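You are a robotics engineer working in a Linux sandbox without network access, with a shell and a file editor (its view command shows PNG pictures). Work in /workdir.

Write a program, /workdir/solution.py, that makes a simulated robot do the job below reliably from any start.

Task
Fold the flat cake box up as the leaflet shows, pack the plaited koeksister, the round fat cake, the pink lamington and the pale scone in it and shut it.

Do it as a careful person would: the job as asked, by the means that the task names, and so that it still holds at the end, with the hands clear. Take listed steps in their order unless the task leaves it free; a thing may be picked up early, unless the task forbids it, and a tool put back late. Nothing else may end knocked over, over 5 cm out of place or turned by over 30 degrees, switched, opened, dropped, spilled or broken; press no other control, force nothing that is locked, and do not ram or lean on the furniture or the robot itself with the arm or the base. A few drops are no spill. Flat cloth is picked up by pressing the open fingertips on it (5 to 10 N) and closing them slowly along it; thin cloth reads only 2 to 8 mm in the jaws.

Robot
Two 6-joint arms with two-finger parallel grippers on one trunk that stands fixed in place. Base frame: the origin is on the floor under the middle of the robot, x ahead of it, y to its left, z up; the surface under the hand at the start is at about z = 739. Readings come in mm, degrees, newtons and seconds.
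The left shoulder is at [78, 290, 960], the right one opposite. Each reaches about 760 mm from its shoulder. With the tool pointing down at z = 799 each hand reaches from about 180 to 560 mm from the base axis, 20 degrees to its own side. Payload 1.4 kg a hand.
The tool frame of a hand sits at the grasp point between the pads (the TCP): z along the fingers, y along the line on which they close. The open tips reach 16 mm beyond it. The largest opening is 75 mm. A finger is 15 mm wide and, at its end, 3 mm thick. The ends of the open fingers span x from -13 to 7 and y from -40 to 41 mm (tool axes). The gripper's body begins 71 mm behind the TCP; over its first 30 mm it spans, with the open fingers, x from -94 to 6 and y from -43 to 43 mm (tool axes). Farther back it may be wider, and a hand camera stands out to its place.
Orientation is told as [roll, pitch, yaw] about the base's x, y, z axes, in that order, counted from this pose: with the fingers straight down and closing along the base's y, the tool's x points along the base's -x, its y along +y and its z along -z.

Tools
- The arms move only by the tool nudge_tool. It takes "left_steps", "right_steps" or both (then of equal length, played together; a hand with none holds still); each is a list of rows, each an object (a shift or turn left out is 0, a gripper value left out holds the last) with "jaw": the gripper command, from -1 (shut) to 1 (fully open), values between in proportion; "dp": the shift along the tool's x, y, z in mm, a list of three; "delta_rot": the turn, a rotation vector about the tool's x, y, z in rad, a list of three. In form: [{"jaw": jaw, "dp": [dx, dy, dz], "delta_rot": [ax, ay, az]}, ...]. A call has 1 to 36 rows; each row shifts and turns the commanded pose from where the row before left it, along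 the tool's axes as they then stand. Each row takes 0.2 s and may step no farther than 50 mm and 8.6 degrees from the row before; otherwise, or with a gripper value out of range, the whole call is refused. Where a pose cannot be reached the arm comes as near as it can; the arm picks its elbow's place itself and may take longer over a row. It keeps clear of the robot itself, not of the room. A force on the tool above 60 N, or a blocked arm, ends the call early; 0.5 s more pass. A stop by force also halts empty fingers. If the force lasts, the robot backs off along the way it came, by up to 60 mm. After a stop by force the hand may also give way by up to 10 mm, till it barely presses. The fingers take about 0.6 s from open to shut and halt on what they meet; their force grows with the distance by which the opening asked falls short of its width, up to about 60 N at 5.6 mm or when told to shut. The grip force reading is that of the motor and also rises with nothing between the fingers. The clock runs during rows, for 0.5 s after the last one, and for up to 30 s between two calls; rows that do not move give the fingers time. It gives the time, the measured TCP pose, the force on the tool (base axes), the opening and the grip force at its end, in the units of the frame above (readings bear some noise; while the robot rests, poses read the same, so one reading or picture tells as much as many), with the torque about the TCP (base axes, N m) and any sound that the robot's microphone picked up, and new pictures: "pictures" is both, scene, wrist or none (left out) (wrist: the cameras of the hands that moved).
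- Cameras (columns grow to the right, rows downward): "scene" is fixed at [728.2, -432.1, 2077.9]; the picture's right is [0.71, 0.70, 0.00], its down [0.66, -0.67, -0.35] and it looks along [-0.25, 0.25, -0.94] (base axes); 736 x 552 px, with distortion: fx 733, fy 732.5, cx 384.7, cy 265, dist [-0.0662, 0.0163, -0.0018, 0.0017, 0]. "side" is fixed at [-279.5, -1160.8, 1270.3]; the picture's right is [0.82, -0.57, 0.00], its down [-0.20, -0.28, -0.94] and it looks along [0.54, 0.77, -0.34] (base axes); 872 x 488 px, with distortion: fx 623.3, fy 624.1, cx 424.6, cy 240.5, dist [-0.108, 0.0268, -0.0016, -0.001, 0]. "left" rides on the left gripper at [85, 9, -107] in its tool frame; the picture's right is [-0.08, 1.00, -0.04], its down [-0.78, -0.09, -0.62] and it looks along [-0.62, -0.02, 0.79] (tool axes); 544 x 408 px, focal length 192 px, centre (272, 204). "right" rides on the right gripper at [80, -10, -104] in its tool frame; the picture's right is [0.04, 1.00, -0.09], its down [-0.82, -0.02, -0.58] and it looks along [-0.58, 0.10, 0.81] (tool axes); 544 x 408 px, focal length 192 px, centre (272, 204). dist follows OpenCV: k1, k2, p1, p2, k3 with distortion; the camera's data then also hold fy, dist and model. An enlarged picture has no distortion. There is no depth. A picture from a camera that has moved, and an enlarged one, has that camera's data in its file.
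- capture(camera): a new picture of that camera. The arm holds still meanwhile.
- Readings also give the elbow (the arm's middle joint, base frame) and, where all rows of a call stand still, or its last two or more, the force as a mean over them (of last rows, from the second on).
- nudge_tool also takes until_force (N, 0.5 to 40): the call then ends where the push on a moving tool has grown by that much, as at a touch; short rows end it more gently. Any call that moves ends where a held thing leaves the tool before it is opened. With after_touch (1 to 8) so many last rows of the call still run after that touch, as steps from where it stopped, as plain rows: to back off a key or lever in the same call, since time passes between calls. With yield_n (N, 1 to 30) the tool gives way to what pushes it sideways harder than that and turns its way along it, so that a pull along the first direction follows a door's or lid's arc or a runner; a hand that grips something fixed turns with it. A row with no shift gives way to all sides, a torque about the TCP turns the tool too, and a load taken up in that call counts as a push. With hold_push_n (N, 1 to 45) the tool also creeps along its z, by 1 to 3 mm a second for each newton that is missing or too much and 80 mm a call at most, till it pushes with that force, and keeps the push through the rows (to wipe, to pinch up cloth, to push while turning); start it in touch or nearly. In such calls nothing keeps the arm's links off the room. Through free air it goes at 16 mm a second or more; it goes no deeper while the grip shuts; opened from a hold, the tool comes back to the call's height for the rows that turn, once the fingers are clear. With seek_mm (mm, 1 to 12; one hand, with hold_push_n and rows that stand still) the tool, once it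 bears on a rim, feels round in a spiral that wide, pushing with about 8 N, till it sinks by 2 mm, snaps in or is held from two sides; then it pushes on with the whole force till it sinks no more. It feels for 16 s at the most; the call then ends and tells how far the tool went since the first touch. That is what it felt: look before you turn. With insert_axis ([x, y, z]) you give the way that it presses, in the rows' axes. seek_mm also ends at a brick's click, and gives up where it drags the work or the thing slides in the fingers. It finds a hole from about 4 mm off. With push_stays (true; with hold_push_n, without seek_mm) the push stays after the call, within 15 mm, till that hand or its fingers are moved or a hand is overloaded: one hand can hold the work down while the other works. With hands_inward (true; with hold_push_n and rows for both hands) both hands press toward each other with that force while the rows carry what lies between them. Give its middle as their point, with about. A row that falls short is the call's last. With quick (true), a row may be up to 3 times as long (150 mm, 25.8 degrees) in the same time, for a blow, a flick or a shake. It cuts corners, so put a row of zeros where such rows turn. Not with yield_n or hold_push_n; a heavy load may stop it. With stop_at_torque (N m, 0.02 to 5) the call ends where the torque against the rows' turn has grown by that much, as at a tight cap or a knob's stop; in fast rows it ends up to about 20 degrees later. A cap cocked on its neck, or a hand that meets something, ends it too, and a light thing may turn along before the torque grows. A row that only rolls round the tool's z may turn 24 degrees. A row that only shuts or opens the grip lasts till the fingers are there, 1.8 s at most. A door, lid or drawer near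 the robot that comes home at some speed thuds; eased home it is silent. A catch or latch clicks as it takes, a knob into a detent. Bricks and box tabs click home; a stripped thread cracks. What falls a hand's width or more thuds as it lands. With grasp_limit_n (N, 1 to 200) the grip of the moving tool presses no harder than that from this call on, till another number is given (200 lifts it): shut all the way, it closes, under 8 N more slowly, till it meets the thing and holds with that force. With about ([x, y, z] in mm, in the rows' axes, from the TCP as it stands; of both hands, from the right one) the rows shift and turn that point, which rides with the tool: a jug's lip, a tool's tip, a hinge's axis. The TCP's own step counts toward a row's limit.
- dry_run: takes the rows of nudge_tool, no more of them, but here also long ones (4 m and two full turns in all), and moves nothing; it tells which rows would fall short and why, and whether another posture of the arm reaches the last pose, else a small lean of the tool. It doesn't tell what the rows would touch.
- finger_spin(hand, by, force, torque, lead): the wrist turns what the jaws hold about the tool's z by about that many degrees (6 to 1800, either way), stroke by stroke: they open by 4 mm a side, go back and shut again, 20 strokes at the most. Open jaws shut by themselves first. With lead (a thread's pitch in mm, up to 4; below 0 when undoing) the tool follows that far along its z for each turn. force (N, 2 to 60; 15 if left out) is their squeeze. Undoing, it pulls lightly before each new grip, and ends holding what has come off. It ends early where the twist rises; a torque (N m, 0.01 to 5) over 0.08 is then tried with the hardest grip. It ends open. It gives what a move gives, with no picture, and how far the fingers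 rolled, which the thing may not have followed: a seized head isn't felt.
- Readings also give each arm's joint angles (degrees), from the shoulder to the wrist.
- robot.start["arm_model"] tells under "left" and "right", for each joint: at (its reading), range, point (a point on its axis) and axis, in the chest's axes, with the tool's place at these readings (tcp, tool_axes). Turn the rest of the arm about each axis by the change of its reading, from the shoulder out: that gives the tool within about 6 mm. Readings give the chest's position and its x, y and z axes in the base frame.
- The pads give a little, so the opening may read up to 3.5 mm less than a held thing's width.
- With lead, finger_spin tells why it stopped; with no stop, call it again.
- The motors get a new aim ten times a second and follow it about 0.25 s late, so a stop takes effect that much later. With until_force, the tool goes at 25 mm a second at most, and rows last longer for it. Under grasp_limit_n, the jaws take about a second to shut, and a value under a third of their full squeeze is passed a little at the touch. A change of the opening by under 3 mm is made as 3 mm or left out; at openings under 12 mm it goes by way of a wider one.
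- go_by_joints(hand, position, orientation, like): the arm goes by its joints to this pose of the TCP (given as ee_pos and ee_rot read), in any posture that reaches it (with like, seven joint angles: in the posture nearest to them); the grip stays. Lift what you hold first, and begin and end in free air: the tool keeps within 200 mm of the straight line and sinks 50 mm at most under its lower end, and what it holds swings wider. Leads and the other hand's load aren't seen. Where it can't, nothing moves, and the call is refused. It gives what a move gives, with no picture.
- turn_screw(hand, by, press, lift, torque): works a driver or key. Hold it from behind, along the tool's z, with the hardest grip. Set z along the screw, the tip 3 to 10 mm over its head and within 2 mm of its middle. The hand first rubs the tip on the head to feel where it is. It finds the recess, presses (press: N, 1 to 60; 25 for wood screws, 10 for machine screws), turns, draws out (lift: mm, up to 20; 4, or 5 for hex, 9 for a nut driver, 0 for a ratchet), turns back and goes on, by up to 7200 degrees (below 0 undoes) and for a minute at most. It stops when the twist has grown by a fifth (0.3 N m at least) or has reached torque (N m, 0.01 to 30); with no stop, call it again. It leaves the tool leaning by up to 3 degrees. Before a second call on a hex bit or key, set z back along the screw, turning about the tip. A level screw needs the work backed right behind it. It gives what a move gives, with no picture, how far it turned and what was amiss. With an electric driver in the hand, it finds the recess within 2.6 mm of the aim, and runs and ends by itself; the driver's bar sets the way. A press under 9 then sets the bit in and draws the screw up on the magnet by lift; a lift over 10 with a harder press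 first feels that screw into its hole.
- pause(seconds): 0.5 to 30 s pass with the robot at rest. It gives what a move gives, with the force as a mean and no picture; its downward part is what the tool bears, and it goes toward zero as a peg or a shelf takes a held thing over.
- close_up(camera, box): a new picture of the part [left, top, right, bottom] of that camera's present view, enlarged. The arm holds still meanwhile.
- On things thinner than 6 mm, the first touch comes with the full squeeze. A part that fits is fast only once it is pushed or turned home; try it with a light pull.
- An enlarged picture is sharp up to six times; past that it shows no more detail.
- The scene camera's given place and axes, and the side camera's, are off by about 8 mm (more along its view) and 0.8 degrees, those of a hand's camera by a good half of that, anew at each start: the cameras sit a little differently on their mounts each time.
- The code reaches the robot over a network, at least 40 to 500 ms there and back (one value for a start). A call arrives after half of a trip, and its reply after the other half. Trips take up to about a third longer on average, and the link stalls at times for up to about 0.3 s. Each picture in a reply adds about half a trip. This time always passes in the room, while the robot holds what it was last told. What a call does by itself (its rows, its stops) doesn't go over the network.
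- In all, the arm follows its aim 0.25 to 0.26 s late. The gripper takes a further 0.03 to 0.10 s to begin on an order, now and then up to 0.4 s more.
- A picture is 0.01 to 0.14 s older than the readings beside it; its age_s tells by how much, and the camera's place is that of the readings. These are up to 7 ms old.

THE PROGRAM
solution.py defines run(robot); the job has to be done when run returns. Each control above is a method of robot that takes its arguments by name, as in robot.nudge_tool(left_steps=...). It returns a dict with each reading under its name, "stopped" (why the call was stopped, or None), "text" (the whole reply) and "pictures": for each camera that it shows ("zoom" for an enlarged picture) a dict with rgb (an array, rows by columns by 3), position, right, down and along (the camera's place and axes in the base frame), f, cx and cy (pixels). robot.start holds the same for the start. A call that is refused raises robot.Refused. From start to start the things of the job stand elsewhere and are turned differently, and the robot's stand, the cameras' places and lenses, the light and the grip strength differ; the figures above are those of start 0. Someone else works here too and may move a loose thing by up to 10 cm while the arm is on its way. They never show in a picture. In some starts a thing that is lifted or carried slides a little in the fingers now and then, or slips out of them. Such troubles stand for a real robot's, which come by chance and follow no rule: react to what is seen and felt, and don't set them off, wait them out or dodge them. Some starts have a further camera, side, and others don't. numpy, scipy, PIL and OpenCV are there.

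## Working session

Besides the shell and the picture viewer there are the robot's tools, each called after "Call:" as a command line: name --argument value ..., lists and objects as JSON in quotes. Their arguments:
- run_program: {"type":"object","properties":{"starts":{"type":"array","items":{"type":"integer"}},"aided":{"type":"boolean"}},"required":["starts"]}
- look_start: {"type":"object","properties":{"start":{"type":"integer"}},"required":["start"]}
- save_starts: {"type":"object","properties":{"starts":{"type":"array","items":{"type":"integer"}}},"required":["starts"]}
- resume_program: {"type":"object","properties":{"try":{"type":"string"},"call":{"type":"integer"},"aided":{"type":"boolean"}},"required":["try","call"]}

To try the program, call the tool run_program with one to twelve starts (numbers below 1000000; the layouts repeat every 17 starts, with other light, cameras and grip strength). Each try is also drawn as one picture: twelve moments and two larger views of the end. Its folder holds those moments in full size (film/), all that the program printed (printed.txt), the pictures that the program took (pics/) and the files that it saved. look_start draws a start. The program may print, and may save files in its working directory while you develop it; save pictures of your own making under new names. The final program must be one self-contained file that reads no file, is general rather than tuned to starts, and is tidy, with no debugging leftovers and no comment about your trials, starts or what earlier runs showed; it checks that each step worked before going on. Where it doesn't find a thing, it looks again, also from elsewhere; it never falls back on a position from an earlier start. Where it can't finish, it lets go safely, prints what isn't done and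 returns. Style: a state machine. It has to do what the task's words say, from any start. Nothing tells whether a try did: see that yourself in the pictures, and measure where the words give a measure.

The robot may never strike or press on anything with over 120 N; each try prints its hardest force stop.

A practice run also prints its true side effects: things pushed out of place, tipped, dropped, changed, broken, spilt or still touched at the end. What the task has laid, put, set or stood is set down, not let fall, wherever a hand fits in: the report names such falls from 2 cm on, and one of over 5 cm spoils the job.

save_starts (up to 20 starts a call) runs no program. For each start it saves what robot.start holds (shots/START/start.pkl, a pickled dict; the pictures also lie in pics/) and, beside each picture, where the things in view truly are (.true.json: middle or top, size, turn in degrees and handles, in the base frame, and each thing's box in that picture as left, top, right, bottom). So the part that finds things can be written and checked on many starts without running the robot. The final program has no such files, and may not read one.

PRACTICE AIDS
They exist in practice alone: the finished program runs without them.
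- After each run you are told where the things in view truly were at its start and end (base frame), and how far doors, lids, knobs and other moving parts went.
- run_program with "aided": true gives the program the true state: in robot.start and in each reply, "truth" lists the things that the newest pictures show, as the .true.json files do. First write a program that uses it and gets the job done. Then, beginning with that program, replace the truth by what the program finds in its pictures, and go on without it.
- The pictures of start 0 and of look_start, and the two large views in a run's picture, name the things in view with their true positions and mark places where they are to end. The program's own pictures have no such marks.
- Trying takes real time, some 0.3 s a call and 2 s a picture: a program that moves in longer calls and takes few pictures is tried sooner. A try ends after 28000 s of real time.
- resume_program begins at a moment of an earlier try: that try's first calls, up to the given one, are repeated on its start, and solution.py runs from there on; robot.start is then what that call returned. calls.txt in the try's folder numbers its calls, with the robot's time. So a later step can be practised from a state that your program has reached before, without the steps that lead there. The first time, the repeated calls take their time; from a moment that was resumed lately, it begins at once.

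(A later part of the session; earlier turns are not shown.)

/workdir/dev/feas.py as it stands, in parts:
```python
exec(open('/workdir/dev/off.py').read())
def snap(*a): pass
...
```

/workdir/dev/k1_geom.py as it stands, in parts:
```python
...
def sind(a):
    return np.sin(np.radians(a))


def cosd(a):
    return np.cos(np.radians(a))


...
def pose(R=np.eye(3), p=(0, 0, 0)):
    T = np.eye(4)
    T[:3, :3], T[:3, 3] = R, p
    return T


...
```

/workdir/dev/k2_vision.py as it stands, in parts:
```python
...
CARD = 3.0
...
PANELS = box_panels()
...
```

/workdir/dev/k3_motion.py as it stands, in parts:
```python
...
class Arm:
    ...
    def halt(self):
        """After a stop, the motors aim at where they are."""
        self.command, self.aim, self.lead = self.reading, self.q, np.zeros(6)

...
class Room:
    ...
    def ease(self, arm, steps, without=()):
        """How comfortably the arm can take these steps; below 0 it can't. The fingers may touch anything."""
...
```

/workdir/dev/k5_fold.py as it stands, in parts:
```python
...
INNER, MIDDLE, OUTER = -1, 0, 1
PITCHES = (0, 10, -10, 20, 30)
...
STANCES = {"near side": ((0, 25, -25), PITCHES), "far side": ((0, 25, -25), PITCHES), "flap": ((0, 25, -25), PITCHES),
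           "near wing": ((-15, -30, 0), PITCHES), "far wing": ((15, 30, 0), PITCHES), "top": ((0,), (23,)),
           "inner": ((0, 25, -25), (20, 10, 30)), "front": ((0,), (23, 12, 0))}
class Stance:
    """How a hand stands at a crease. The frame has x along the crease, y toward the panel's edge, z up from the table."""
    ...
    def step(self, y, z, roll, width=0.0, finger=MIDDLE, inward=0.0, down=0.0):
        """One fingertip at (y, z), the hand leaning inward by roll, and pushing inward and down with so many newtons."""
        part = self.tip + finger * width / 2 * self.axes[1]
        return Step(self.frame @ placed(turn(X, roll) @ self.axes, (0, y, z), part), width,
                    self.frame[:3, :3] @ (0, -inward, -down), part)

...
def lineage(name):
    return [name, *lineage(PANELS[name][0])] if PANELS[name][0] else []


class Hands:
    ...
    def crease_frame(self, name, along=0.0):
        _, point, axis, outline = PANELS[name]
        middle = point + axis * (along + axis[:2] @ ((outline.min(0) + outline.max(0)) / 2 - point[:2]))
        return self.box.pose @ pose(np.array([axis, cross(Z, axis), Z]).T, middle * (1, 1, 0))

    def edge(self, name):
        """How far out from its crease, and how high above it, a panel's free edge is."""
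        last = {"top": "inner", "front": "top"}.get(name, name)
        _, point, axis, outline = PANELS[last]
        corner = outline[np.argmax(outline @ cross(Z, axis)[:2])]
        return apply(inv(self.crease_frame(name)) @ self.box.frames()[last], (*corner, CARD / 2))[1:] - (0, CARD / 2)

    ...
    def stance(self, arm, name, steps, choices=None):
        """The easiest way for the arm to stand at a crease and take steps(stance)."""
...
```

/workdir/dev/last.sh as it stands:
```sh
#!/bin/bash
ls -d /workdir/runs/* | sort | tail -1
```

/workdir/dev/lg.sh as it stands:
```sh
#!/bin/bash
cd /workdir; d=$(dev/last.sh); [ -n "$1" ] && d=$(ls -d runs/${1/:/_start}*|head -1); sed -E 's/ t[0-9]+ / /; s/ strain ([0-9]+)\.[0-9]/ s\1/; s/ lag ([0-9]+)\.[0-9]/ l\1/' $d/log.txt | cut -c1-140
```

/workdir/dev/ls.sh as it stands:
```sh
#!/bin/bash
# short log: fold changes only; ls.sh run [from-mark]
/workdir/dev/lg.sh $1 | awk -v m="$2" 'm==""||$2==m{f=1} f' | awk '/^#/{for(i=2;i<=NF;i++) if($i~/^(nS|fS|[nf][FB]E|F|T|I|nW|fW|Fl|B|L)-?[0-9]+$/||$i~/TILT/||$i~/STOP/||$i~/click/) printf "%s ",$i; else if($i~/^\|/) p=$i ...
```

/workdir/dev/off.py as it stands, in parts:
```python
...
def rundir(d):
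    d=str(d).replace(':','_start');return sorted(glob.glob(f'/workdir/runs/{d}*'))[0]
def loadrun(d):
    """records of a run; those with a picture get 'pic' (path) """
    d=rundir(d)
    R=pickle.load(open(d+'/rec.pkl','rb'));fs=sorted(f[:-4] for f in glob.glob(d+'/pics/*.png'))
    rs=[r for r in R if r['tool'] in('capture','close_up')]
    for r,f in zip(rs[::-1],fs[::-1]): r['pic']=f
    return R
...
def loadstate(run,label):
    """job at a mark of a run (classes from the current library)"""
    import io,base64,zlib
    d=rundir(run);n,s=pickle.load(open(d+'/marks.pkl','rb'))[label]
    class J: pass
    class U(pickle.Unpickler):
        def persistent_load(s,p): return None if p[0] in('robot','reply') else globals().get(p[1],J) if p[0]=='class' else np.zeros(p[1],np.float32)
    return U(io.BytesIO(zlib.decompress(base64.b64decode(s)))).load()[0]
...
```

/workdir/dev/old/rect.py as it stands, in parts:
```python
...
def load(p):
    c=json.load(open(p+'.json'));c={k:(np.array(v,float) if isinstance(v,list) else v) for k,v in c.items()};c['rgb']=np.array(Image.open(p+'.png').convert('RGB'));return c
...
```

```bash
cd /workdir; dev/lg.sh 058:1 | awk '/== put_tray_back /{f=1} f' | cut -c1-100 | head -45;  dev/lg.sh 058:1 | grep -A12 'fold_wings ' | head -3; dev/ls.sh 058:12 | head -40
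```

```text
== put_tray_back 628 cpu 42.5
stance front 14.0 [ 0.  81.5  0. ] [-9.4  0.  -3.4]
#629 l[5 80 76] F[2 -1 1] w0 g42
#630 l[4 80 54] F[-2 1 10] w0 g42
stance back 14.0 [  0.  -81.5   0. ] [ 8.7 -0.  -5. ]
#631 r[-18 -268 72] F[0 1 1] w0 g42 |376,-130 y-3
#632 r[4 -234 56] F[0 -3 -2] w0 g43
#633 r[4 -217 74] F[0 -3 0] w0 g42 B33 s1 l1
#634 r[3 -176 115] F[1 -6 -1] w0 g42 B50 L3 s2 l1
#635 r[4 -143 115] F[3 -5 -2] w40 B66 L6 s1 l1
#636 r[3 -118 92] F[0 -3 2] w75 B78 L7 s3 l2
#637 r[3 -90 81] F[1 -3 2] w75 B90 fBE90 s2 l1
#638 r[6 -81 77] F[-1 -5 4] w75 L17 s4 l3
#639 r[5 -68 72] F[0 -2 1] w75 L29 s4 l0
#640 r[4 -65 70] F[2 -3 -3] w75 L37 s4 l0
#641 r[4 -62 67] F[0 -3 -2] w75 L44 s5 l0
#642 r[4 -58 65] F[0 -3 -3] w75 L52 s5 l0
#643 r[5 -55 63] F[-1 -2 -1] w75 L59 s5 l0
#644 r[4 -53 61] F[-1 -3 -1] w75 L64 s6 l0
#645 r[4 -53 61] F[-3 -2 2] w75 s6 l0
#646 l[4 122 66] F[1 -1 0] w0 g43
#647 l[-162 261 195] F[-2 1 -2] w75
stance front 1.4 [ 0.  81.5  0. ] [-9.4  0.  -3.4]
#650 l[8 98 127] F[0 1 0] w0 g42 |375,-129 y-3
#651 l[6 88 109] F[1 0 2] w0 g42 s1 l3
#652 l[5 79 99] F[-2 3 1] w0 g42 Fl69 s1 l2
#653 l[6 75 92] F[-2 3 2] w0 g42 |376,-129 y-3 L65 Fl84 s1 l0
#654 l[6 73 86] F[4 -1 0] w0 g42 |376,-129 y-4 Fl92 s3 l2
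#655 l[7 70 77] F[1 2 2] w0 g42 Fl102 s6 l3
#656 l[3 68 73] F[-5 4 2] w0 g42 Fl105 s5 l2
#657 l[2 68 66] F[6 -3 -2] w0 g42 Fl100 s4 l2
#658 l[2 69 61] F[7 -2 -1] w0 g43 Fl93 s2 l2
#659 r[4 -53 63] F[-1 -5 5] w75 |379,-125 y-2 Fl96 s10 l6
#660 r[4 -54 65] F[-1 -4 4] w75 |384,-118 y0 Fl99 s21 l13
#661 r[3 -52 65] F[-2 -5 6] w75 |385,-117 y1 L68 Fl97 s33 l14
#662 l[1 69 51] F[1 2 -5] w0 g43 Fl94 s26 l9
#663 l[2 70 51] F[5 -2 -7] w0 g42 Fl93 s30 l6
#664 l[1 76 55] F[5 -3 -6] w0 g42 |385,-116 y1 Fl84 s32 l3
#665 l[1 91 71] F[6 -2 -6] w0 g42 Fl54 s25 l6
#666 r[3 -56 62] F[-4 -5 12] w75 B86 L77 Fl35 nBE90 s45 l12
#667 r[2 -56 66] F[4 -2 1] w75 |387,-116 y1 B88 L70 Fl50
TROUBLE something holds the right hand back
== shut1 667 cpu 43.3
#668 r[-17 -67 130] F[0 1 -2] w75 |386,-115 y1 B73 L54 Fl57
#669 r[-122 -79 190] F[0 -1 -1] w75 B50 L42
== fold_wings 451 cpu 18.8
stance flap 12.5 [ -25.  -284.6    0. ] [10. -0.  0.]
#452 r[-30 -300 24] F[-2 0 0] w66
tray 5.5 leaf 8.8
W [ 9.1 11.7  4.6] -0.9
|463,-175 y17 == look_over 4
fit right [1.3 1.7 1.1 1.2 1.  2.6 1.2 1.4 1.1 1.5 1.1 0.5] 2
blank [ 472.1 -163.5  738.1] 16.1
 == learn_right 33
fit left [0.8 1.5 1.3 1.2 0.4 0.7 1.3 1.1 0.7 0.5] 2
blank [ 472.1 -163.5  738.1] 16.1
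 == learn_left 58
[13.4] nS52 nS26 |468,-171 y18 == fold_sides1 68
[10.5] nS103 nS138 nFE-8 nBE-8 nS76 nFE-0 nBE-0 |484,-163 y21 == fold_sides2 78
place [ 441.9 -225.1  738.1] 0.0
[14.0] nS84 TILT1 nS76 |416,-241 y0 == fold_sides3 87
place [ 441.9 -225.1  738.1] 0.0
[14.0] nS84 nS86 nS76 |424,-238 y0 == fold_sides4 96
[14.0] nS99 nS130 nS145 nFE-22 nBE-22 nS160 nFE-74 nBE-74 nS92 nFE-36 nBE-36 |424,-237 y0 == fold_sides5 107
[14.0] fS51 fS25 |423,-237 y0 == fold_sides6 117
[14.0] fS67 nS91 fS68 fS35 STOP:stopped TROUBLE the right arm stopped: stopped in row 2 (right hand): the force on the tool passed its limit at 60 N (the readings are from after th
|402,-238 y0 == fold_sides7 123
place [ 441.9 -225.1  738.1] 0.0
[14.0] nS96 nS97 nS92 |404,-238 y1 == fold_sides8 137
place [ 441.9 -225.1  738.1] 0.0
[14.0] nS96 nS92 |411,-236 y1 == fold_sides9 146
place [ 441.9 -225.1  738.1] 0.0
[14.0] nS96 nS92 |410,-237 y1 == fold_sides10 155
place [ 441.9 -225.1  738.1] 0.0
[14.0] nS95 nS97 nS92 |406,-238 y1 == fold_sides11 164
place [ 441.9 -225.1  738.1] 0.0
[14.0] nS95 nS92 |411,-237 y1 == fold_sides12 173
place [ 441.9 -225.1  738.1] 0.0
[14.0] nS95 nS92 |411,-236 y1 == fold_sides13 182
place [ 441.9 -225.1  738.1] 0.0
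[14.0] nS95 nS92 |411,-237 y1 == fold_sides14 191
place [ 441.9 -225.1  738.1] 0.0
[14.0] nS95 nS92 |413,-236 y1 == fold_sides15 200
place [ 441.9 -225.1  738.1] 0.0
[14.0] nS95 fS34 nS96 nS92 |408,-237 y1 == fold_sides16 209
place [ 441.9 -225.1  738.1] 0.0
[14.0] nS95 nS92 |412,-238 y1 == fold_sides17 218
place [ 441.9 -225.1  738.1] 0.0
```

```bash
cd /workdir; cat dev/k4_scene.py
```

```text
# ---------------------------------------------------------------- what stands on the table

TABLE_Z = 739.0
TRAY_SIZE, TRAY_RIM, TRAY_FLOOR = np.array([320.0, 132.0]), 12.0, 5.0
LEAFLET_WIDTH, LEAFLET_HEIGHT, LEAFLET_LEAN = 425.0, 300.0, 30.0


def rectangle(size):
    return np.array([(-1, -1), (1, -1), (1, 1), (-1, 1)]) * size / 2


def enclose(points):
    """The smallest rectangle round some points on a level: its pose, with x along its length, and its size."""
    middle, size, angle = cv2.minAreaRect(points[:, :2].astype(np.float32))
    return pose(turn(Z, angle + 90 * (size[1] > size[0])), (*middle, points[0, 2])), np.sort(size)[::-1]


def table_corner(top):
    """The frame of the table's near left corner, from points on its top; x points away from the robot, y to the left."""
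    def reaches(angle):
        return ((((480, -200) - top[:, :2]) @ heading(angle)[:2]).max(), ((top[:, :2] - (560, 100)) @ heading(angle + 90)[:2]).max())

    R = turn(Z, min(np.arange(-15, 15.1, 0.5), key=lambda angle: np.dot(reaches(angle), (2, 1))))
    return pose(R, R @ ((top @ R)[:, 0].min(), max((top @ R)[:, 1].max(), ARM_FOOT["left"] @ R[:, 1] + 100), top[0, 2]))


def find_leaflet(plan, palette, tray):
    """The frame of the middle of the leaflet's lower edge, with x pointing to its back."""
    bare = palette.is_table(plan.tint)
    white = ~bare & ~palette.is_card(plan.tint) & (plan.rgb[..., 1] > np.median(plan.rgb[bare & plan.shown, 1]))
    white &= (np.abs(apply(inv(tray.pose), plan.points)) > tray.half + 10).any(-1)
    frame, score = plan.match(white, bare, [rectangle((24, LEAFLET_WIDTH))], range(-45, 46, 2), (24, 16), (-1, 0))
    log('  leaf',score*10)
    return frame @ pose(p=(-12, 0, 0))


def find_tray(view, z):
    """The tray as a block."""
    plan = Plan(view, z + TRAY_RIM)
    bare = view.palette.is_table(plan.tint)
    pale = ~bare & ~view.palette.is_card(plan.tint) & (plan.rgb[..., 0] > np.median(plan.rgb[bare & plan.shown, 0]))
    pale |= plan.tint[..., 0] > view.palette.card[0] + 0.1
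    rough, score = plan.match(pale, bare, [rectangle(TRAY_SIZE)], range(0, 180, 3), (70, 20))
    log('tray',score*10)
    if score < 0.35:
        raise Trouble("the tray isn't to be seen")
    near = (np.abs(apply(inv(rough), plan.points)[..., :2]) < TRAY_SIZE / 2 + (36, 16)).all(-1)
    frame, size = enclose(plan.points[ndimage.binary_opening(near & ~bare, iterations=5)])
    if (np.abs(size - TRAY_SIZE) > (36, 16)).any():
        frame, size = rough, TRAY_SIZE
    return Block(shifted(frame, -TRAY_RIM * Z), np.r_[size / 2 + 2, TRAY_RIM])


def find_fixtures(view, z):
    """The table's near left corner, and blocks for the wall beside it, the leaflet's stand and the tray."""
    plan = Plan(view, z)
    bare = ndimage.binary_opening(plan.shown & view.palette.is_table(plan.tint), iterations=2)
    labels, _ = ndimage.label(bare)
    corner = table_corner(plan.points[bare & (np.bincount(labels.ravel())[labels] > 0.01 * bare.sum())])
    tray = find_tray(view, z)
    stand = find_leaflet(plan, view.palette, tray) @ pose(turn(Y, LEAFLET_LEAN)) @ pose(p=(60, 0, LEAFLET_HEIGHT / 2))
    return corner, {"wall": Block(corner @ pose(p=(0, 100, 400)), np.array([900, 100, 700])), "tray": tray,
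                    "leaflet": Block(stand, np.array([60, LEAFLET_WIDTH / 2 + 10, LEAFLET_HEIGHT / 2]))}


class Place:
    """A pose for the box near the one that the arms like: clear of the fixtures, and well on the table.

    A fingertip that closes on the point pried must not have to climb the table's edge."""

    LEEWAY = np.array([14.0, 45.0, 5.0])

    def __init__(self, box, fixtures, corner, liked, pried):
        self.fixtures, self.corner, self.liked, self.pried = fixtures, corner, liked, pried
        self.rim = apply(inv(box.pose), box.points())
        self.pose = min((shifted(slid(liked + self.LEEWAY * off), box.pose[2, 3] * Z)
                         for off in itertools.product(np.linspace(-2.8, 2.8, 15), repeat=3)), key=self.cost)

    def cost(self, T):
        balls = np.c_[apply(T, self.rim), np.zeros(len(self.rim))]
        inset = apply(inv(self.corner) @ T, [(-SIDE_X, 70, 0), (-SIDE_X, -250, 0), (*self.pried, 0)])[:, 0]
        lacks = np.array([30 - block_gap(balls, [self.fixtures["tray"]]), 50 - block_gap(balls, [self.fixtures["leaflet"]]),
                          22 - inset[:2].min(), 14 - abs(inset[2] - 4)])
        off = (np.r_[T[:2, 3], bearing(T[:, 0])] - self.liked) / self.LEEWAY
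        return off @ off + (np.maximum(lacks, 0) ** 2).sum() / 50

    def suits(self, T):
        return self.cost(T) < self.cost(self.pose) + 4


# ---------------------------------------------------------------- getting to know an arm by its pictures of the flat blank

def tip_corners(width):
    return np.array([[5.5, sign * (width / 2 + 1.1), 15.7] for sign in (-1, 1)])


def find_tips(view, mount, width):
    """The directions in which a hand's camera sees its two dark fingertips against a lighter ground, or None."""
    found = []
    grey = cv2.GaussianBlur(view.rgb[..., :2].mean(-1), (0, 0), 0.8)
    rows, columns = np.indices(grey.shape)
    for corner in tip_corners(width):
        tip, shank = view.project(np.array([corner, corner - (4, 0, 25)]), mount)
        length, ahead = np.linalg.norm(tip - shank), unit(tip - shank)
        near = np.hypot(columns - tip[0], rows - tip[1]) < 1.1 * length
        dark, light = np.percentile(grey[near], (2, 60))
        labels, count = ndimage.label(ndimage.binary_opening(near & (grey < (dark + light) / 2)))
        if count == 0 or light < 1.6 * dark:
            return None
        finger = np.argwhere(labels == 1 + np.argmax(np.bincount(labels.ravel())[1:]))[:, ::-1]
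        reach = finger @ ahead
        end = finger[reach > reach.max() - 0.05 * length].mean(0)
        found.append(end + (reach.max() - end @ ahead) * ahead)
        if np.linalg.norm(found[-1] - tip) > 0.85 * length:
            return None
    return (np.array(found) - view.centre) / view.focal


def fit_arm(arm):
    """Fit the arm's errors to its sightings (joints, camera pose) and to its fingertips' directions; gives the misses in mm."""
    def misses(errors):
        arm.set_errors(errors)
        parts = []
        for q, camera in arm.sightings:
            off = inv(arm.true(q) @ pose(p=TIP)) @ camera @ inv(arm.mount) @ pose(p=TIP)
            parts.append(np.r_[off[:3, 3] / 0.7, np.degrees(log_rot(off[:3, :3])) / 0.15])
        for width, directions in arm.tips:
            tips = apply(inv(arm.mount), tip_corners(width))
            parts.append(450 * (tips[:, :2] / tips[:, 2:] - directions).ravel())
        return np.concatenate(parts + [errors])

    fit = least_squares(misses, arm.errors, loss="soft_l1", f_scale=2.0, max_nfev=12)
    return 0.7 * np.linalg.norm(misses(fit.x)[:6 * len(arm.sightings)].reshape(-1, 6)[:, :3], axis=1)


def survey_steps(room, arm, around, count):
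    """Varied steps round a place from which the blank's edge shows well; the first show the fingertips against the card."""
    blank, lens, steps, joints, backdrop = room.box.pose, room.rig.cameras[arm.side], [], [], []
    for point in around + list(itertools.product((-50, 60), (-180, -60, 50, 160, 270), (70, 135))):
        for swing, pitch, roll in itertools.product((-80, -40, 0, 40, 80), (-10, 20, 45), (-45, -20, 0, 20, 45)):
            T = placed(attitude(bearing(ARM_FOOT[arm.side] - point) + swing, pitch, roll), point)
            q, margin = inverse(arm.side, T)
            if margin > 9:
                camera = inv(blank) @ T @ arm.mount
                pixels = lens.project(lifted(RIM[::4], CARD), camera)
                if (lens.shows(pixels) & (pixels[:, 1] < lens.centre[1] + 25)).mean() > 0.45:
                    rays = apply(inv(blank) @ T, tip_corners(FULL_OPENING)) - camera[:3, 3]
                    behind = camera[:3, 3] - rays * camera[2, 3] / np.minimum(rays[:, 2:], -1)
                    steps.append(Step(T, FULL_OPENING))
                    joints.append(q)
                    backdrop.append(min(30, ((120, 205) - np.abs(behind[:, :2] - (0, -70))).min()))
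    weights, clearance = np.array([1.5, 1.5, 1, 1, 1, 0.6]), room.gauge(arm, FULL_OPENING)
    joints, left, chosen = np.array(joints).reshape(-1, 6), list(range(len(steps))), []
    while left and len(chosen) < count:
        known = [q for q, _ in arm.sightings] + list(joints[chosen])
        worth = cdist(joints * weights, known * weights).min(1) if known else -np.linalg.norm(joints - joints.mean(0), axis=1)
        best = left.pop(np.argmax((worth + 3 * (len(chosen) < 2) * np.array(backdrop))[left]))
        chosen += [best] * bool(clearance(joints[best]) > 45)
    return [steps[k] for k in chosen[:2] + sorted(chosen[2:], key=lambda k: joints[k, 5])]


def survey(room, arm, around, count):
    """Look at the flat blank from some more places, and fit the arm's errors to all that it has seen."""
    blank = room.box.pose
    for step in survey_steps(room, arm, around, count):
        if arm.joints(step)[1] < 1:
            continue
        room.go(arm, step, rest=1)
        view = room.rig.look(arm.side)
        camera = fit_camera_to_blank(view, align_roughly(view, inv(blank) @ view.pose, (inv(blank) @ arm.pose)[:3, 3]))
        if camera is None:
            continue
        arm.sightings.append((arm.q, blank @ camera))
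        palette = Palette.of_blank(view, camera)
        room.rig.cameras[arm.side].palette = view.palette or palette
        beside = np.concatenate([tip_corners(arm.width + more) + 8 * X for more in (-20, 0, 20)])
        if len(arm.tips) < 3 and palette.is_card(chroma(view.sample(view.project(beside, arm.mount)))).mean() > 0.8:
            close = room.rig.look(arm.side, apply(arm.pose, tip_corners(arm.width + 70)))
            directions = find_tips(close, arm.mount, arm.width)
            arm.tips += [] if directions is None else [(arm.width, directions)]
            log('  tips',None if directions is None else 1000*directions.ravel())
        if len(arm.sightings) == 1:
            fit_arm(arm)
    while arm.sightings:
        misses = fit_arm(arm)
        log('fit',arm.side,misses,len(arm.tips))
        if misses.max() < 3:
            break
        del arm.sightings[np.argmax(misses)]
```

```bash
cd /workdir; dev/lg.sh 058:12 | awk '/== fold_sides2 /{f=1} /== fold_sides9 /{f=0} f' | cut -c1-110 | grep -v 'w75$' | head -60; ls runs/058_start12*/film | head -20
```

```text
== fold_sides2 78 cpu 6.6
place [ 441.9 -225.1  738.1] 0.0
stance near side 14.0 [-86.5   0.    0. ] [-9.4  0.  -3.4]
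#79 r[-93 5 86] F[2 0 -1] w44
#80 r[-95 4 39] F[1 0 1] w44
#81 r[-90 4 38] F[-1 0 1] w2 g36 |482,-164 y21 nS84
#82 r[-89 4 39] F[1 0 -1] w2 g35 |428,-237 y1 TILT1
#83 r[-77 4 86] F[3 1 -2] w44 |416,-241 y0 nS76
== fold_sides3 87 cpu 6.9
place [ 441.9 -225.1  738.1] 0.0
stance near side 14.0 [-86.5   0.    0. ] [-9.4  0.  -3.4]
#88 r[-99 4 83] F[-1 0 0] w44
#89 r[-96 6 40] F[-1 0 2] w44
#90 r[-91 4 40] F[-2 0 1] w2 g35 |412,-240 y0 nS84
#91 r[-89 3 40] F[0 1 1] w2 g36 |424,-238 y0 nS86
#92 r[-84 5 84] F[0 1 -2] w44 nS76
== fold_sides4 96 cpu 7.3
stance near side 14.0 [-86.5   0.    0. ] [-10.   0.   0.]
#99 r[-64 -4 19] F[-3 -1 22] w63 nS99
#100 r[-54 -5 19] F[-6 -2 23] w40 |424,-237 y0 nS130
#101 r[-50 -5 17] F[-9 0 25] w31 g10 nS145 nFE-22 nBE-22
#102 (r w20 g11) nS160 nFE-74 nBE-74
#103 r[-75 -2 73] F[7 2 -2] w75 nS92 nFE-36 nBE-36
== fold_sides5 107 cpu 7.7
stance far side 14.0 [86.5  0.   0. ] [-10.   0.   0.]
#109 r[110 -1 1] F[-2 -1 21] w74
#110 r[107 -2 1] F[3 1 19] w62 g16 |426,-237 y0
#111 r[101 -1 24] F[9 -1 18] w56 g10 |424,-237 y0 fS51
#112 (r w56 g9) |423,-237 y0
#113 r[119 0 41] F[1 -1 0] w75 fS25
== fold_sides6 117 cpu 8.1
stance far side 14.0 [86.5  0.   0. ] [-10.   0.   0.]
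#119 r[104 0 1] F[-6 1 20] w74
#120 r[103 0 1] F[-1 1 19] w59 g14 |424,-237 y0
#121 r[108 2 19] F[5 -1 16] w42 g1 |402,-238 y0 fS67
#122 (r w41 g11) nS91 fS68
#123 r[129 1 51] F[1 -1 6] w60 fS35 STOP:stopped in row 2 (right hand): the force on the tool passed
TROUBLE the right arm stopped: stopped in row 2 (right hand): the force on the tool passed its limit at 60 N (
== fold_sides7 123 cpu 8.2
#124 r[86 -1 68] F[0 -2 -2] w75 |390,-240 y1
place [ 441.9 -225.1  738.1] 0.0
stance near side 14.0 [-86.5  -0.    0. ] [-9.4  0.  -3.4]
#129 r[-105 3 83] F[0 1 2] w44
#130 r[-108 2 38] F[-1 1 2] w44
#131 r[-85 3 37] F[1 1 0] w2 g36 |367,-241 y1 nS96
#132 r[-84 4 37] F[-2 1 2] w2 g36 |404,-238 y1 nS97
#133 r[-73 4 79] F[-1 0 -1] w44 nS92
== fold_sides8 137 cpu 9.0
place [ 441.9 -225.1  738.1] 0.0
stance near side 14.0 [-86.5   0.    0. ] [-9.4  0.  -3.4]
#138 r[-102 1 81] F[5 -2 0] w44
#139 r[-108 1 36] F[0 0 0] w44
#140 r[-85 1 35] F[2 0 0] w2 g37 |381,-238 y1 nS96
#141 r[-85 0 34] F[-3 1 0] w2 g36 |411,-236 y1
#142 r[-80 1 80] F[-4 0 -2] w44 nS92
00_0s.png
01_17s.png
02_35s.png
03_59s.png
04_84s.png
05_110s.png
06_135s.png
07_171s.png
08_218s.png
09_275s.png
10_327s.png
11_397s.png
```

```bash
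cd /workdir
cat > /tmp/f1.py <<'E'
exec(open('/workdir/dev/off.py').read())
job=loadstate('058:0','learn_left');H=job.hands;arm=job.right
for k in list(job.room.fixtures):
    if k!='wall': del job.room.fixtures[k]
for name,P in (('near side',(412,-240)),('far side',(412,-240)),('near wing',(402,-135)),('far wing',(402,-135))):
  for dx in (-25,0,25):
    job.box.pose=arm.foot@pose(p=(P[0]+dx,P[1],739));job.box.pose[:3,:3]=np.eye(3)
    out=[]
    for now in (15,25,35,45):
        for k in job.box.folds: job.box.folds[k]=0
        job.box.folds[name]=now
        reach,height=H.edge(name);length=np.hypot(reach,height);first=min(max(now-90,-22),now-56);spread=length*sind(90+first-now)
        def astride(stance):
            return [stance.step(reach + 11, height + 16, first / 3, reach + 18, OUTER),
                    stance.step(reach + 10, height - 6, first * 0.7, (reach + spread) / 2 + 18, OUTER),
                    stance.step(reach + 8 + (height - 4) * sind(first), max(4, 14 + spread * sind(first)), first, spread + 17, OUTER)]
        def hand(stance, fold, down=0.0):
            return stance.step(16 * cosd(fold), CARD / 2 + 16 * sind(fold), fold - 90, down=down)
        best=max((job.room.ease(arm,astride(s)+[hand(s,68,16),hand(s,120,16)],[n for n in PANELS if name in lineage(n)]),a,p,b) for a in STANCES[name][0] for p in PITCHES for b in (0,180) for s in [Stance(H.crease_frame(name,a),b,p)])
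        out.append('%d: %.0f %s'%(now,best[0],best[1:]))
    print(name,dx,out)
E
python3 /tmp/f1.py; dev/lg.sh 058:2 | awk '/== learn_left /{f=1} /== fold_sides /{f=0} f' | cut -c1-100 | grep -v 'w7[45]$' | head -70
```

```text
near side -25 ['15: -30 (25, 0, 180)', '25: 1 (-25, -10, 0)', '35: 21 (25, -10, 180)', '45: 21 (25, -10, 180)']
near side 0 ['15: -13 (0, 0, 180)', '25: 17 (0, -10, 180)', '35: 20 (-25, -10, 180)', '45: 20 (0, 0, 180)']
near side 25 ['15: 6 (0, 0, 180)', '25: 16 (0, 0, 180)', '35: 20 (25, -10, 0)', '45: 20 (25, -10, 0)']
far side -25 ['15: -208 (-25, -10, 180)', '25: -157 (-25, -10, 180)', '35: -106 (-25, -10, 180)', '45: -101 (-25, -10, 180)']
far side 0 ['15: -233 (-25, -10, 180)', '25: -182 (-25, -10, 180)', '35: -134 (-25, -10, 180)', '45: -130 (-25, -10, 180)']
far side 25 ['15: -258 (-25, -10, 180)', '25: -207 (-25, -10, 180)', '35: -159 (-25, -10, 180)', '45: -155 (-25, -10, 180)']
near wing -25 ['15: -29 (-30, -10, 0)', '25: 1 (-30, -10, 0)', '35: 22 (-30, -10, 0)', '45: 22 (-30, -10, 0)']
near wing 0 ['15: -11 (-30, -10, 0)', '25: 19 (-15, -10, 0)', '35: 21 (-15, 0, 0)', '45: 21 (-15, 0, 0)']
near wing 25 ['15: 8 (-30, -10, 0)', '25: 16 (-15, 0, 0)', '35: 20 (-15, -10, 180)', '45: 20 (-15, -10, 180)']
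far wing -25 ['15: -190 (30, -10, 0)', '25: -140 (30, -10, 0)', '35: 4 (30, -10, 0)', '45: 6 (30, -10, 0)']
far wing 0 ['15: -215 (30, -10, 0)', '25: -165 (30, -10, 0)', '35: -119 (30, -10, 0)', '45: -115 (30, -10, 0)']
far wing 25 ['15: -240 (30, -10, 0)', '25: -190 (30, -10, 0)', '35: -144 (30, -10, 0)', '45: -140 (30, -10, 0)']
== learn_left 55 cpu 5.5
stance near side 14.0 [-86.5  -0.    0. ] [10. -0.  0.]
#58 r[-103 3 -1] F[-1 2 22] w63 g11 |438,-337 y20
#59 r[-86 2 9] F[2 -2 16] w19 nS3
#60 |438,-338 y20
== fold_sides1 65 cpu 6.2
stance near side 14.0 [-86.5   0.    0. ] [10. -0.  0.]
#68 r[-103 3 -1] F[-2 0 22] w63 g7 |435,-339 y21
#69 r[-103 4 -1] F[-3 -2 22] w62 g12 nS7
#70 r[-98 3 22] F[-12 3 22] w54 g4 |435,-338 y21 nS58
#71 (r w47 g12) |442,-337 y20 nS49
#72 r[-125 0 43] F[3 -3 0] w75 nS23
== fold_sides2 76 cpu 6.6
stance near side 14.0 [-86.5   0.    0. ] [10. -0.  0.]
#79 r[-100 0 -1] F[2 -1 20] w59 g6 |440,-337 y20
#80 r[-100 2 0] F[-3 0 22] w58 g8 nS25
#81 r[-102 3 19] F[2 -4 19] w41 g11 |447,-336 y20 nS72
#82 (r w41 g11)
#83 r[-125 1 59] F[3 -2 -1] w75 |448,-336 y20 nS38
== fold_sides3 87 cpu 6.9
stance near side 14.0 [-86.5  -0.    0. ] [10. -0.  0.]
#90 r[-88 2 -1] F[0 -1 23] w54 g6 |445,-337 y20 nS48
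#91 r[-80 3 0] F[-4 -2 22] w36 g3 nS70
#92 r[-74 3 0] F[-3 -1 20] w23 g8 nS85
#93 r[-76 1 9] F[-4 0 20] w6 g11 nS138 nFE-4 nBE-4
#94 (r w6 g9) nS140 nFE-7 nBE-7
#95 r[-111 0 71] F[2 -2 0] w74 nS79 nFE-0 nBE-0
== fold_sides4 99 cpu 7.3
place [ 440.2 -215.8  742.7] 0.0
stance near side 13.7 [-86.5   0.    0. ] [ 9.4 -0.  -3.4]
#100 r[-94 -3 82] F[1 0 0] w44
#101 r[-94 -4 39] F[0 0 2] w44
#102 r[-90 -2 38] F[0 0 0] w2 g36 |443,-339 y20 nS84
#103 r[-90 -1 39] F[-1 -1 0] w2 g35 |429,-243 y0
#104 r[-91 -1 87] F[-1 -1 -3] w44 nS79
== fold_sides5 108 cpu 7.7
stance near side 14.0 [-86.5   0.    0. ] [-10.   0.   0.]
#110 r[-66 1 10] F[0 0 21] w74 |430,-243 y0
#111 r[-60 -1 18] F[-8 -1 22] w66 |429,-243 y0 nS97
#112 r[-50 -1 16] F[-4 1 24] w42 |430,-243 y0 nS129
#113 r[-52 -1 13] F[-13 -1 24] w26 g7 nS145 nFE-20 nBE-20
#114 (r w17 g7) nS155 nFE-52 nBE-52
#115 r[-80 -1 70] F[6 1 0] w75 nS90 nFE-26 nBE-26
== fold_sides6 119 cpu 8.1
stance far side 14.0 [86.5  0.   0. ] [-10.   0.   0.]
#122 r[108 0 0] F[-1 0 20] w60 g10 |431,-243 y0
#123 r[79 0 1] F[7 1 14] w0 g19 |430,-243 y0
#124 t239
#125 r[119 0 40] F[-7 0 0] w75 |428,-243 y0
== fold_sides7 129 cpu 8.6
stance near side 14.0 [-86.5   0.    0. ] [-10.   0.   0.]
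#132 r[-54 -3 20] F[-8 0 22] w58 nS111
#133 r[-46 -3 14] F[-4 1 23] w37 nS138
#134 r[-46 -3 11] F[3 2 22] w22 g4 |429,-243 y0 nS155 nFE-57 nBE-57
#135 (r w16 g6) nS161 nFE-77 nBE-77
#136 r[-78 0 70] F[-1 0 -3] w74 nS95 nFE-43 nBE-43
== fold_sides8 140 cpu 9.0
stance far side 14.0 [86.5 -0.   0. ] [-10.   0.   0.]
#143 r[109 1 0] F[-2 0 19] w60 g16 |430,-243 y0
#144 r[91 1 9] F[6 2 13] w24 |427,-243 y0 fS7
#145 t291
== fold_sides9 150 cpu 9.4
stance far side 14.0 [86.5 -0.   0. ] [-10.   0.   0.]
#153 r[108 1 0] F[4 1 20] w60 g8 |428,-243 y0
#154 r[107 4 18] F[11 1 14] w47 g11 |415,-244 y0 fS45
#155 (r w47 g10)
#156 r[128 2 44] F[-8 0 1] w75 |414,-244 y0 fS21
== fold_sides10 160 cpu 9.8
stance far side 14.0 [86.5  0.   0. ] [-10.   0.   0.]
#163 r[106 2 0] F[-6 0 19] w57 g7
```

```bash
cd /workdir; dev/lg.sh 058:2 | awk '/== fold_ears /{f=1} /== fold_front8 /{f=0} f' | cut -c1-100 | grep -v 'w7[45]$' | grep -v '^stance' | head -50; dev/lg.sh 058:2 | awk '/^ridge/{f++} f==1' | cut -c1-110 | head -12;  dev/lg.sh 058:5 | awk '/^ridge/{f++} f==1' | cut -c1-110 | head -12
```

```text
== fold_ears 302 cpu 14.9
#305 r[3 158 2] F[-1 -1 22] w64 g8 |432,-239 y4
#306 r[0 153 15] F[3 7 21] w37 |431,-248 y3 I6 nS92 nFE90
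#307 |431,-247 y3
#308 r[1 182 40] F[1 0 -5] w75 |433,-252 y4
== fold_front1 312 cpu 15.3
#315 r[4 158 2] F[-4 -1 23] w63 g9 |433,-250 y4
#316 r[-4 160 20] F[-2 7 20] w46 g5 |433,-261 y2 T7 I41 nFE89
#317 (r w45 g12) T4 I44
#318 r[-3 187 46] F[2 1 -4] w75 |433,-268 y2 T-0 I18
== fold_front2 322 cpu 15.7
#325 r[3 157 1] F[-1 -1 24] w64 g8 |433,-265 y2
#326 r[2 150 21] F[1 6 24] w55 |432,-268 y2 T11 I46 fBE89
#327 t698
#328 r[4 168 57] F[6 3 -3] w75 T1 I22 fS92 nFE88
== fold_front3 332 cpu 16.1
#335 r[3 154 1] F[0 2 24] w64 g8 |432,-265 y2
#336 r[0 146 22] F[4 6 23] w56 T14 I55 nFE89
#337 t717
#338 r[3 162 62] F[-6 -4 0] w75 T1 I28
== fold_front4 342 cpu 16.5
#345 r[6 151 1] F[2 0 24] w61 g5 |432,-261 y2 T2 I30
#346 r[6 150 1] F[1 2 21] w58 g2 T4 I32
#347 r[6 150 2] F[1 3 20] w58
#348 r[0 143 22] F[-2 7 25] w57 T13 I57
#349 t739
#350 r[-1 161 65] F[-1 -1 -2] w75 |433,-262 y2 T1 I30 nFE88
== fold_front5 354 cpu 16.9
#357 r[4 152 2] F[0 0 21] w62 g7 |433,-259 y2
#358 r[-1 142 23] F[-1 5 25] w58 |433,-258 y2 T12 I58
#359 |433,-259 y2
#360 r[1 159 66] F[-1 0 -3] w75 T1 I32
== fold_front6 364 cpu 17.3
#365 r[4 164 48] F[-1 -2 1] w61
#366 r[2 161 12] F[-4 -7 2] w46
#367 r[3 152 27] F[5 4 0] w2 g35 |434,-273 y1 T9 I55
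#368 r[2 129 23] F[-3 -7 22] w2 g35 |437,-267 y1 T0 I128
#369 t779
#370 r[5 145 28] F[-4 -5 1] w2 g34 |437,-263 y2 I78
#371 r[-20 154 68] F[2 2 -1] w40 I74
== fold_front7 375 cpu 17.6
#377 r[1 115 1] F[0 -1 23] w75 |437,-265 y1 T2
#378 r[2 109 1] F[-3 0 23] w63 g8 |437,-264 y1 T5 I84
#379 r[0 104 25] F[-1 4 23] w58 g10 F44 T6 I87
#380 (r w56 g10) |437,-265 y1 F42
#381 r[1 122 41] F[0 -1 -4] w74 F20 T3 I74
ridge 23.3 [45.  75.5 57. ] [-5.7 -8.  -2. ]
#435 (l w8 g26) r[51 74 79] F[-13 -6 0] w0 g44 |407,-133 y-2 T57 I122
#436 (l w8 g26) r[54 73 67] F[7 4 1] w0 g45 s1 l0
#437 (l w8 g26) r[50 73 57] F[-10 -6 0] w0 g45 s5 l3
#438 (l w8 g26) r[53 69 51] F[0 1 9] w0 g44 |405,-133 y-2 TILT1 T58 W 8.4 25.6
#439 l[-37 73 28] F[0 0 -2] w22 g1 |406,-131 y-3 F89 T42 I115 W 24 22.5 1.3
#440 r[43 44 10] F[-4 -2 2] w0 g44 |406,-130 y-2 W 22.5 1.4
#441 r[43 42 6] F[3 1 9] w0 g45 T43 fS91 W 22.5 1.3
#442 r[42 41 5] F[-2 -1 12] w0 g44 W 22.5 0.7
#443 r[51 66 44] F[1 -1 -2] w0 g44 W 22.5 0.8
#444 l[-37 75 28] F[0 0 -1] w18 g1 |406,-131 y-2 F90 T44 I119 W 18 17.6 1.3
#445 l[-37 77 28] F[-1 1 0] w12 g6 |407,-132 y-1 F90 T48 I125 W 12 11.8 6.1
ridge 26.0 [60.  75.5 57. ] [-5.8 -7.3 -3.6]
#316 (l w8 g27) r[67 73 78] F[1 -1 -1] w0 g46 T55 I123
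#317 (l w8 g27) r[65 74 66] F[-10 -2 0] w0 g46 s2 l1
#318 (l w8 g26) r[67 74 60] F[7 0 0] w0 g46 s2 l1
#319 (l w8 g26) r[64 70 51] F[-1 0 10] w0 g46 |394,-228 y-2 TILT1 T56 W 8.4 25.6
#320 l[-40 74 30] F[1 -2 1] w24 |393,-227 y-3 T54 I104 W 24 24.4 0.1
#321 r[63 71 53] F[1 1 17] w0 g46 T57 I102 W 24.4 0.0
#322 r[63 71 51] F[0 1 22] w0 g46 T73 I97 W 24.4 0.0
#323 r[61 71 50] F[0 2 28] w0 g47 W 24.4 0.1
#324 r[63 73 51] F[0 0 2] w0 g46 F88 T64 I92 W 24.4 0.1
#325 l[-40 75 32] F[1 -1 1] w16 |394,-227 y-2 F89 T61 I104 W 18 16.4 0.8
#326 l[-40 77 30] F[0 0 1] w11 g2 |395,-228 y-1 F90 T62 I114 W 12 10.6 2.3
```

```bash
cd /workdir; ls runs/058_start1_*/ 2>/dev/null || ls -d runs/058*; cat > /tmp/f2.py <<'E'
exec(open('/workdir/dev/off.py').read())
R=loadrun('058:1')
print(rundir('058:1'))
for r in R:
    if 552<r['n']<596 and r['tool']!='close_up' :
        t=[v for k,v in r['truth'].items() if 'lamin' in k][0]
        if r['n'] in(553,555,556,557,558,559,560,571,572,573,574,575,577,578,589,590,594,595): print(r['n'],r['kw'],{k:v for k,v in t.items() if k not in('box','name')},r['arms']['left']['width'],r['arms']['left']['pose'][:3,1])
print([r for r in R if r['n']==572][0]['text'][:400])
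E
python3 /tmp/f2.py; grep -ril broken runs/058_start1*/*.txt
```

```text
runs/058_start0
runs/058_start1
runs/058_start12
runs/058_start2
runs/058_start5
/workdir/runs/058_start1
553 {'grasp_limit_n': 200} {'centre': [594.0, 1.0, 766.0], 'size': [48.0, 42.0, 29.0], 'yaw': -140.0, 'tilt': 0, 'foot_top_z': [751.0, 780.0], 'n': 553} 64.0 [0.77 0.64 0.  ]
555 {} {'centre': [594.0, 1.0, 766.0], 'size': [48.0, 42.0, 29.0], 'yaw': -140.0, 'tilt': 0, 'foot_top_z': [751.0, 780.0], 'n': 555} 64.0 [ 0.77  0.64 -0.  ]
556 {'grasp_limit_n': 2.5} {'centre': [597.0, 4.0, 766.0], 'size': [48.0, 42.0, 29.0], 'yaw': -139.0, 'tilt': 0, 'foot_top_z': [751.0, 781.0], 'n': 556} 41.9 [ 0.77  0.64 -0.  ]
557 {} {'centre': [595.0, 6.0, 779.0], 'size': [48.0, 42.0, 29.0], 'yaw': -139.0, 'tilt': 2, 'foot_top_z': [764.0, 794.0], 'n': 557} 41.9 [ 0.76  0.64 -0.01]
558 {'seconds': 1} {'centre': [595.0, 6.0, 779.0], 'size': [48.0, 42.0, 29.0], 'yaw': -139.0, 'tilt': 2, 'foot_top_z': [764.0, 794.0], 'n': 558} 41.9 [ 0.76  0.64 -0.01]
559 {} {'centre': [595.0, 5.0, 766.0], 'size': [48.0, 42.0, 29.0], 'yaw': -139.0, 'tilt': 0, 'foot_top_z': [751.0, 780.0], 'n': 559} 41.9 [ 0.77  0.64 -0.  ]
560 {'grasp_limit_n': 200} {'centre': [595.0, 5.0, 766.0], 'size': [48.0, 42.0, 29.0], 'yaw': -139.0, 'tilt': 0, 'foot_top_z': [751.0, 780.0], 'n': 560} 57.0 [ 0.76  0.64 -0.01]
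571 {} {'centre': [595.0, 5.0, 766.0], 'size': [48.0, 42.0, 29.0], 'yaw': -139.0, 'tilt': 0, 'foot_top_z': [751.0, 780.0], 'n': 571} 64.0 [0.77 0.64 0.  ]
572 {'grasp_limit_n': 2.5} {'centre': [600.0, 8.0, 766.0], 'size': [48.0, 42.0, 29.0], 'yaw': -139.0, 'tilt': 0, 'foot_top_z': [751.0, 780.0], 'n': 572} 40.0 [0.76 0.65 0.  ]
573 {} {'centre': [600.0, 8.0, 766.0], 'size': [48.0, 42.0, 29.0], 'yaw': -139.0, 'tilt': 0, 'foot_top_z': [751.0, 780.0], 'n': 573} 40.0 [0.76 0.65 0.  ]
574 {'grasp_limit_n': 2.5} {'centre': [600.0, 7.0, 766.0], 'size': [48.0, 42.0, 29.0], 'yaw': -140.0, 'tilt': 0, 'foot_top_z': [751.0, 781.0], 'n': 574} 34.6 [0.77 0.64 0.  ]
575 {} {'centre': [597.0, 9.0, 779.0], 'size': [48.0, 42.0, 29.0], 'yaw': -140.0, 'tilt': 1, 'foot_top_z': [764.0, 794.0], 'n': 575} 34.6 [ 0.77  0.64 -0.  ]
577 {} {'centre': [600.0, 7.0, 766.0], 'size': [48.0, 42.0, 29.0], 'yaw': -139.0, 'tilt': 0, 'foot_top_z': [751.0, 781.0], 'n': 577} 34.6 [0.77 0.64 0.  ]
578 {'grasp_limit_n': 200} {'centre': [598.0, 5.0, 766.0], 'size': [48.0, 42.0, 29.0], 'yaw': -139.0, 'tilt': 0, 'foot_top_z': [751.0, 780.0], 'n': 578} 49.4 [ 0.77  0.64 -0.  ]
589 {} {'centre': [598.0, 5.0, 766.0], 'size': [48.0, 42.0, 29.0], 'yaw': -139.0, 'tilt': 0, 'foot_top_z': [751.0, 780.0], 'n': 589} 66.4 [0.75 0.63 0.19]
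590 {'grasp_limit_n': 2.5} {'centre': [602.0, 0.0, 769.0], 'size': [48.0, 42.0, 29.0], 'yaw': -139.0, 'tilt': 10, 'foot_top_z': [750.0, 787.0], 'n': 590} 35.4 [0.75 0.63 0.2 ]
594 {} {'centre': [428.0, -115.0, 768.0], 'size': [48.0, 42.0, 29.0], 'yaw': 178.0, 'tilt': 10, 'foot_top_z': [749.0, 786.0], 'n': 594} 35.4 [ 0.98 -0.06  0.2 ]
595 {} {'centre': [425.0, -114.0, 765.0], 'size': [48.0, 42.0, 29.0], 'yaw': 179.0, 'tilt': 0, 'foot_top_z': [751.0, 779.0], 'n': 595} 48.6 [ 0.98 -0.07  0.19]
t: 1182.2
left_ee_pos: [595.0, 15.0, 769.7]
left_ee_rot: [-5.0, -31.5, -44.8]
left_wrist_force: [0.4, 0.0, -0.5]
left_mean force: [-1.12, 0.54, 0.71]
left_moment: [-0.03, 0.0, 0.01]
left_width: 40.0
left_grasp_force: 0.2
left_joint angles: [25.2, 77.2, 0.0, 30.9, 43.4, 75.1, -17.2]
left_elbow: [311.0, 182.0, 1018.1]
right_ee_pos: [260.1, -198.7, 1024.0]
right_ee_rot: [3.1, -29.0, 58.8]
right_wrist
```

```bash
cd /workdir; ls runs/058_start1; for d in runs/05[0-8]* runs/04[7-9]*; do [ -f $d/log.txt ] && grep -q '^plan' $d/log.txt && { echo -n "$d: "; grep -A4 '^plan.* [1-9][0-9]*\.[0-9]$' $d/log.txt | awk '/^plan/{printf "%s ",substr($2,1,4);k=0;next}{k++; if(k==3){for(i=1;i<=NF;i++) if($i~/^[wg][0-9]/) printf "%s ",$i; printf "| "}}'; echo; }; done; grep -n -E '^ *(556|572|574|590)\b' runs/058_start1/calls.txt | cut -c1-300; python3 - <<'E'
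import pickle
R=pickle.load(open('/workdir/runs/058_start1/rec.pkl','rb'))
t=[r for r in R if r['n']==572][0]['text'];print(t[t.find('chest axes'):][:700])
E
```

```text
calls.txt
film
film.png
log.txt
marks.pkl
pics
printed.txt
rec.pkl
solution.py
runs/055_start9: roun | roun | roun | 
runs/056_start9: roun w42 g3 | roun w47 g4 | lami w34 g5 | koek | koek w20 g7 | koek w32 g3 | 
runs/058_start0: roun w45 g2 | roun w52 g2 | lami w45 g2 | koek w31 g2 | 
runs/058_start1: koek w28 g4 | roun w48 g2 | lami w42 g2 | lami w40 | lami w35 g4 | roun w43 g4 | 
runs/058_start5: roun w42 g3 | lami w43 g2 | koek w31 g2 | roun w50 g2 | 
556:556 1153.4 s nudge_tool
572:572 1182.2 s nudge_tool
574:574 1186.3 s nudge_tool
590:590 1217.3 s nudge_tool
chest axes: [[1.0, 0.0, 0.0], [0.0, 1.0, 0.0], [0.0, 0.0, 1.0]]
stopped in row 17 (left hand): the held thing left the tool; the commanded pose is now the measured one
```

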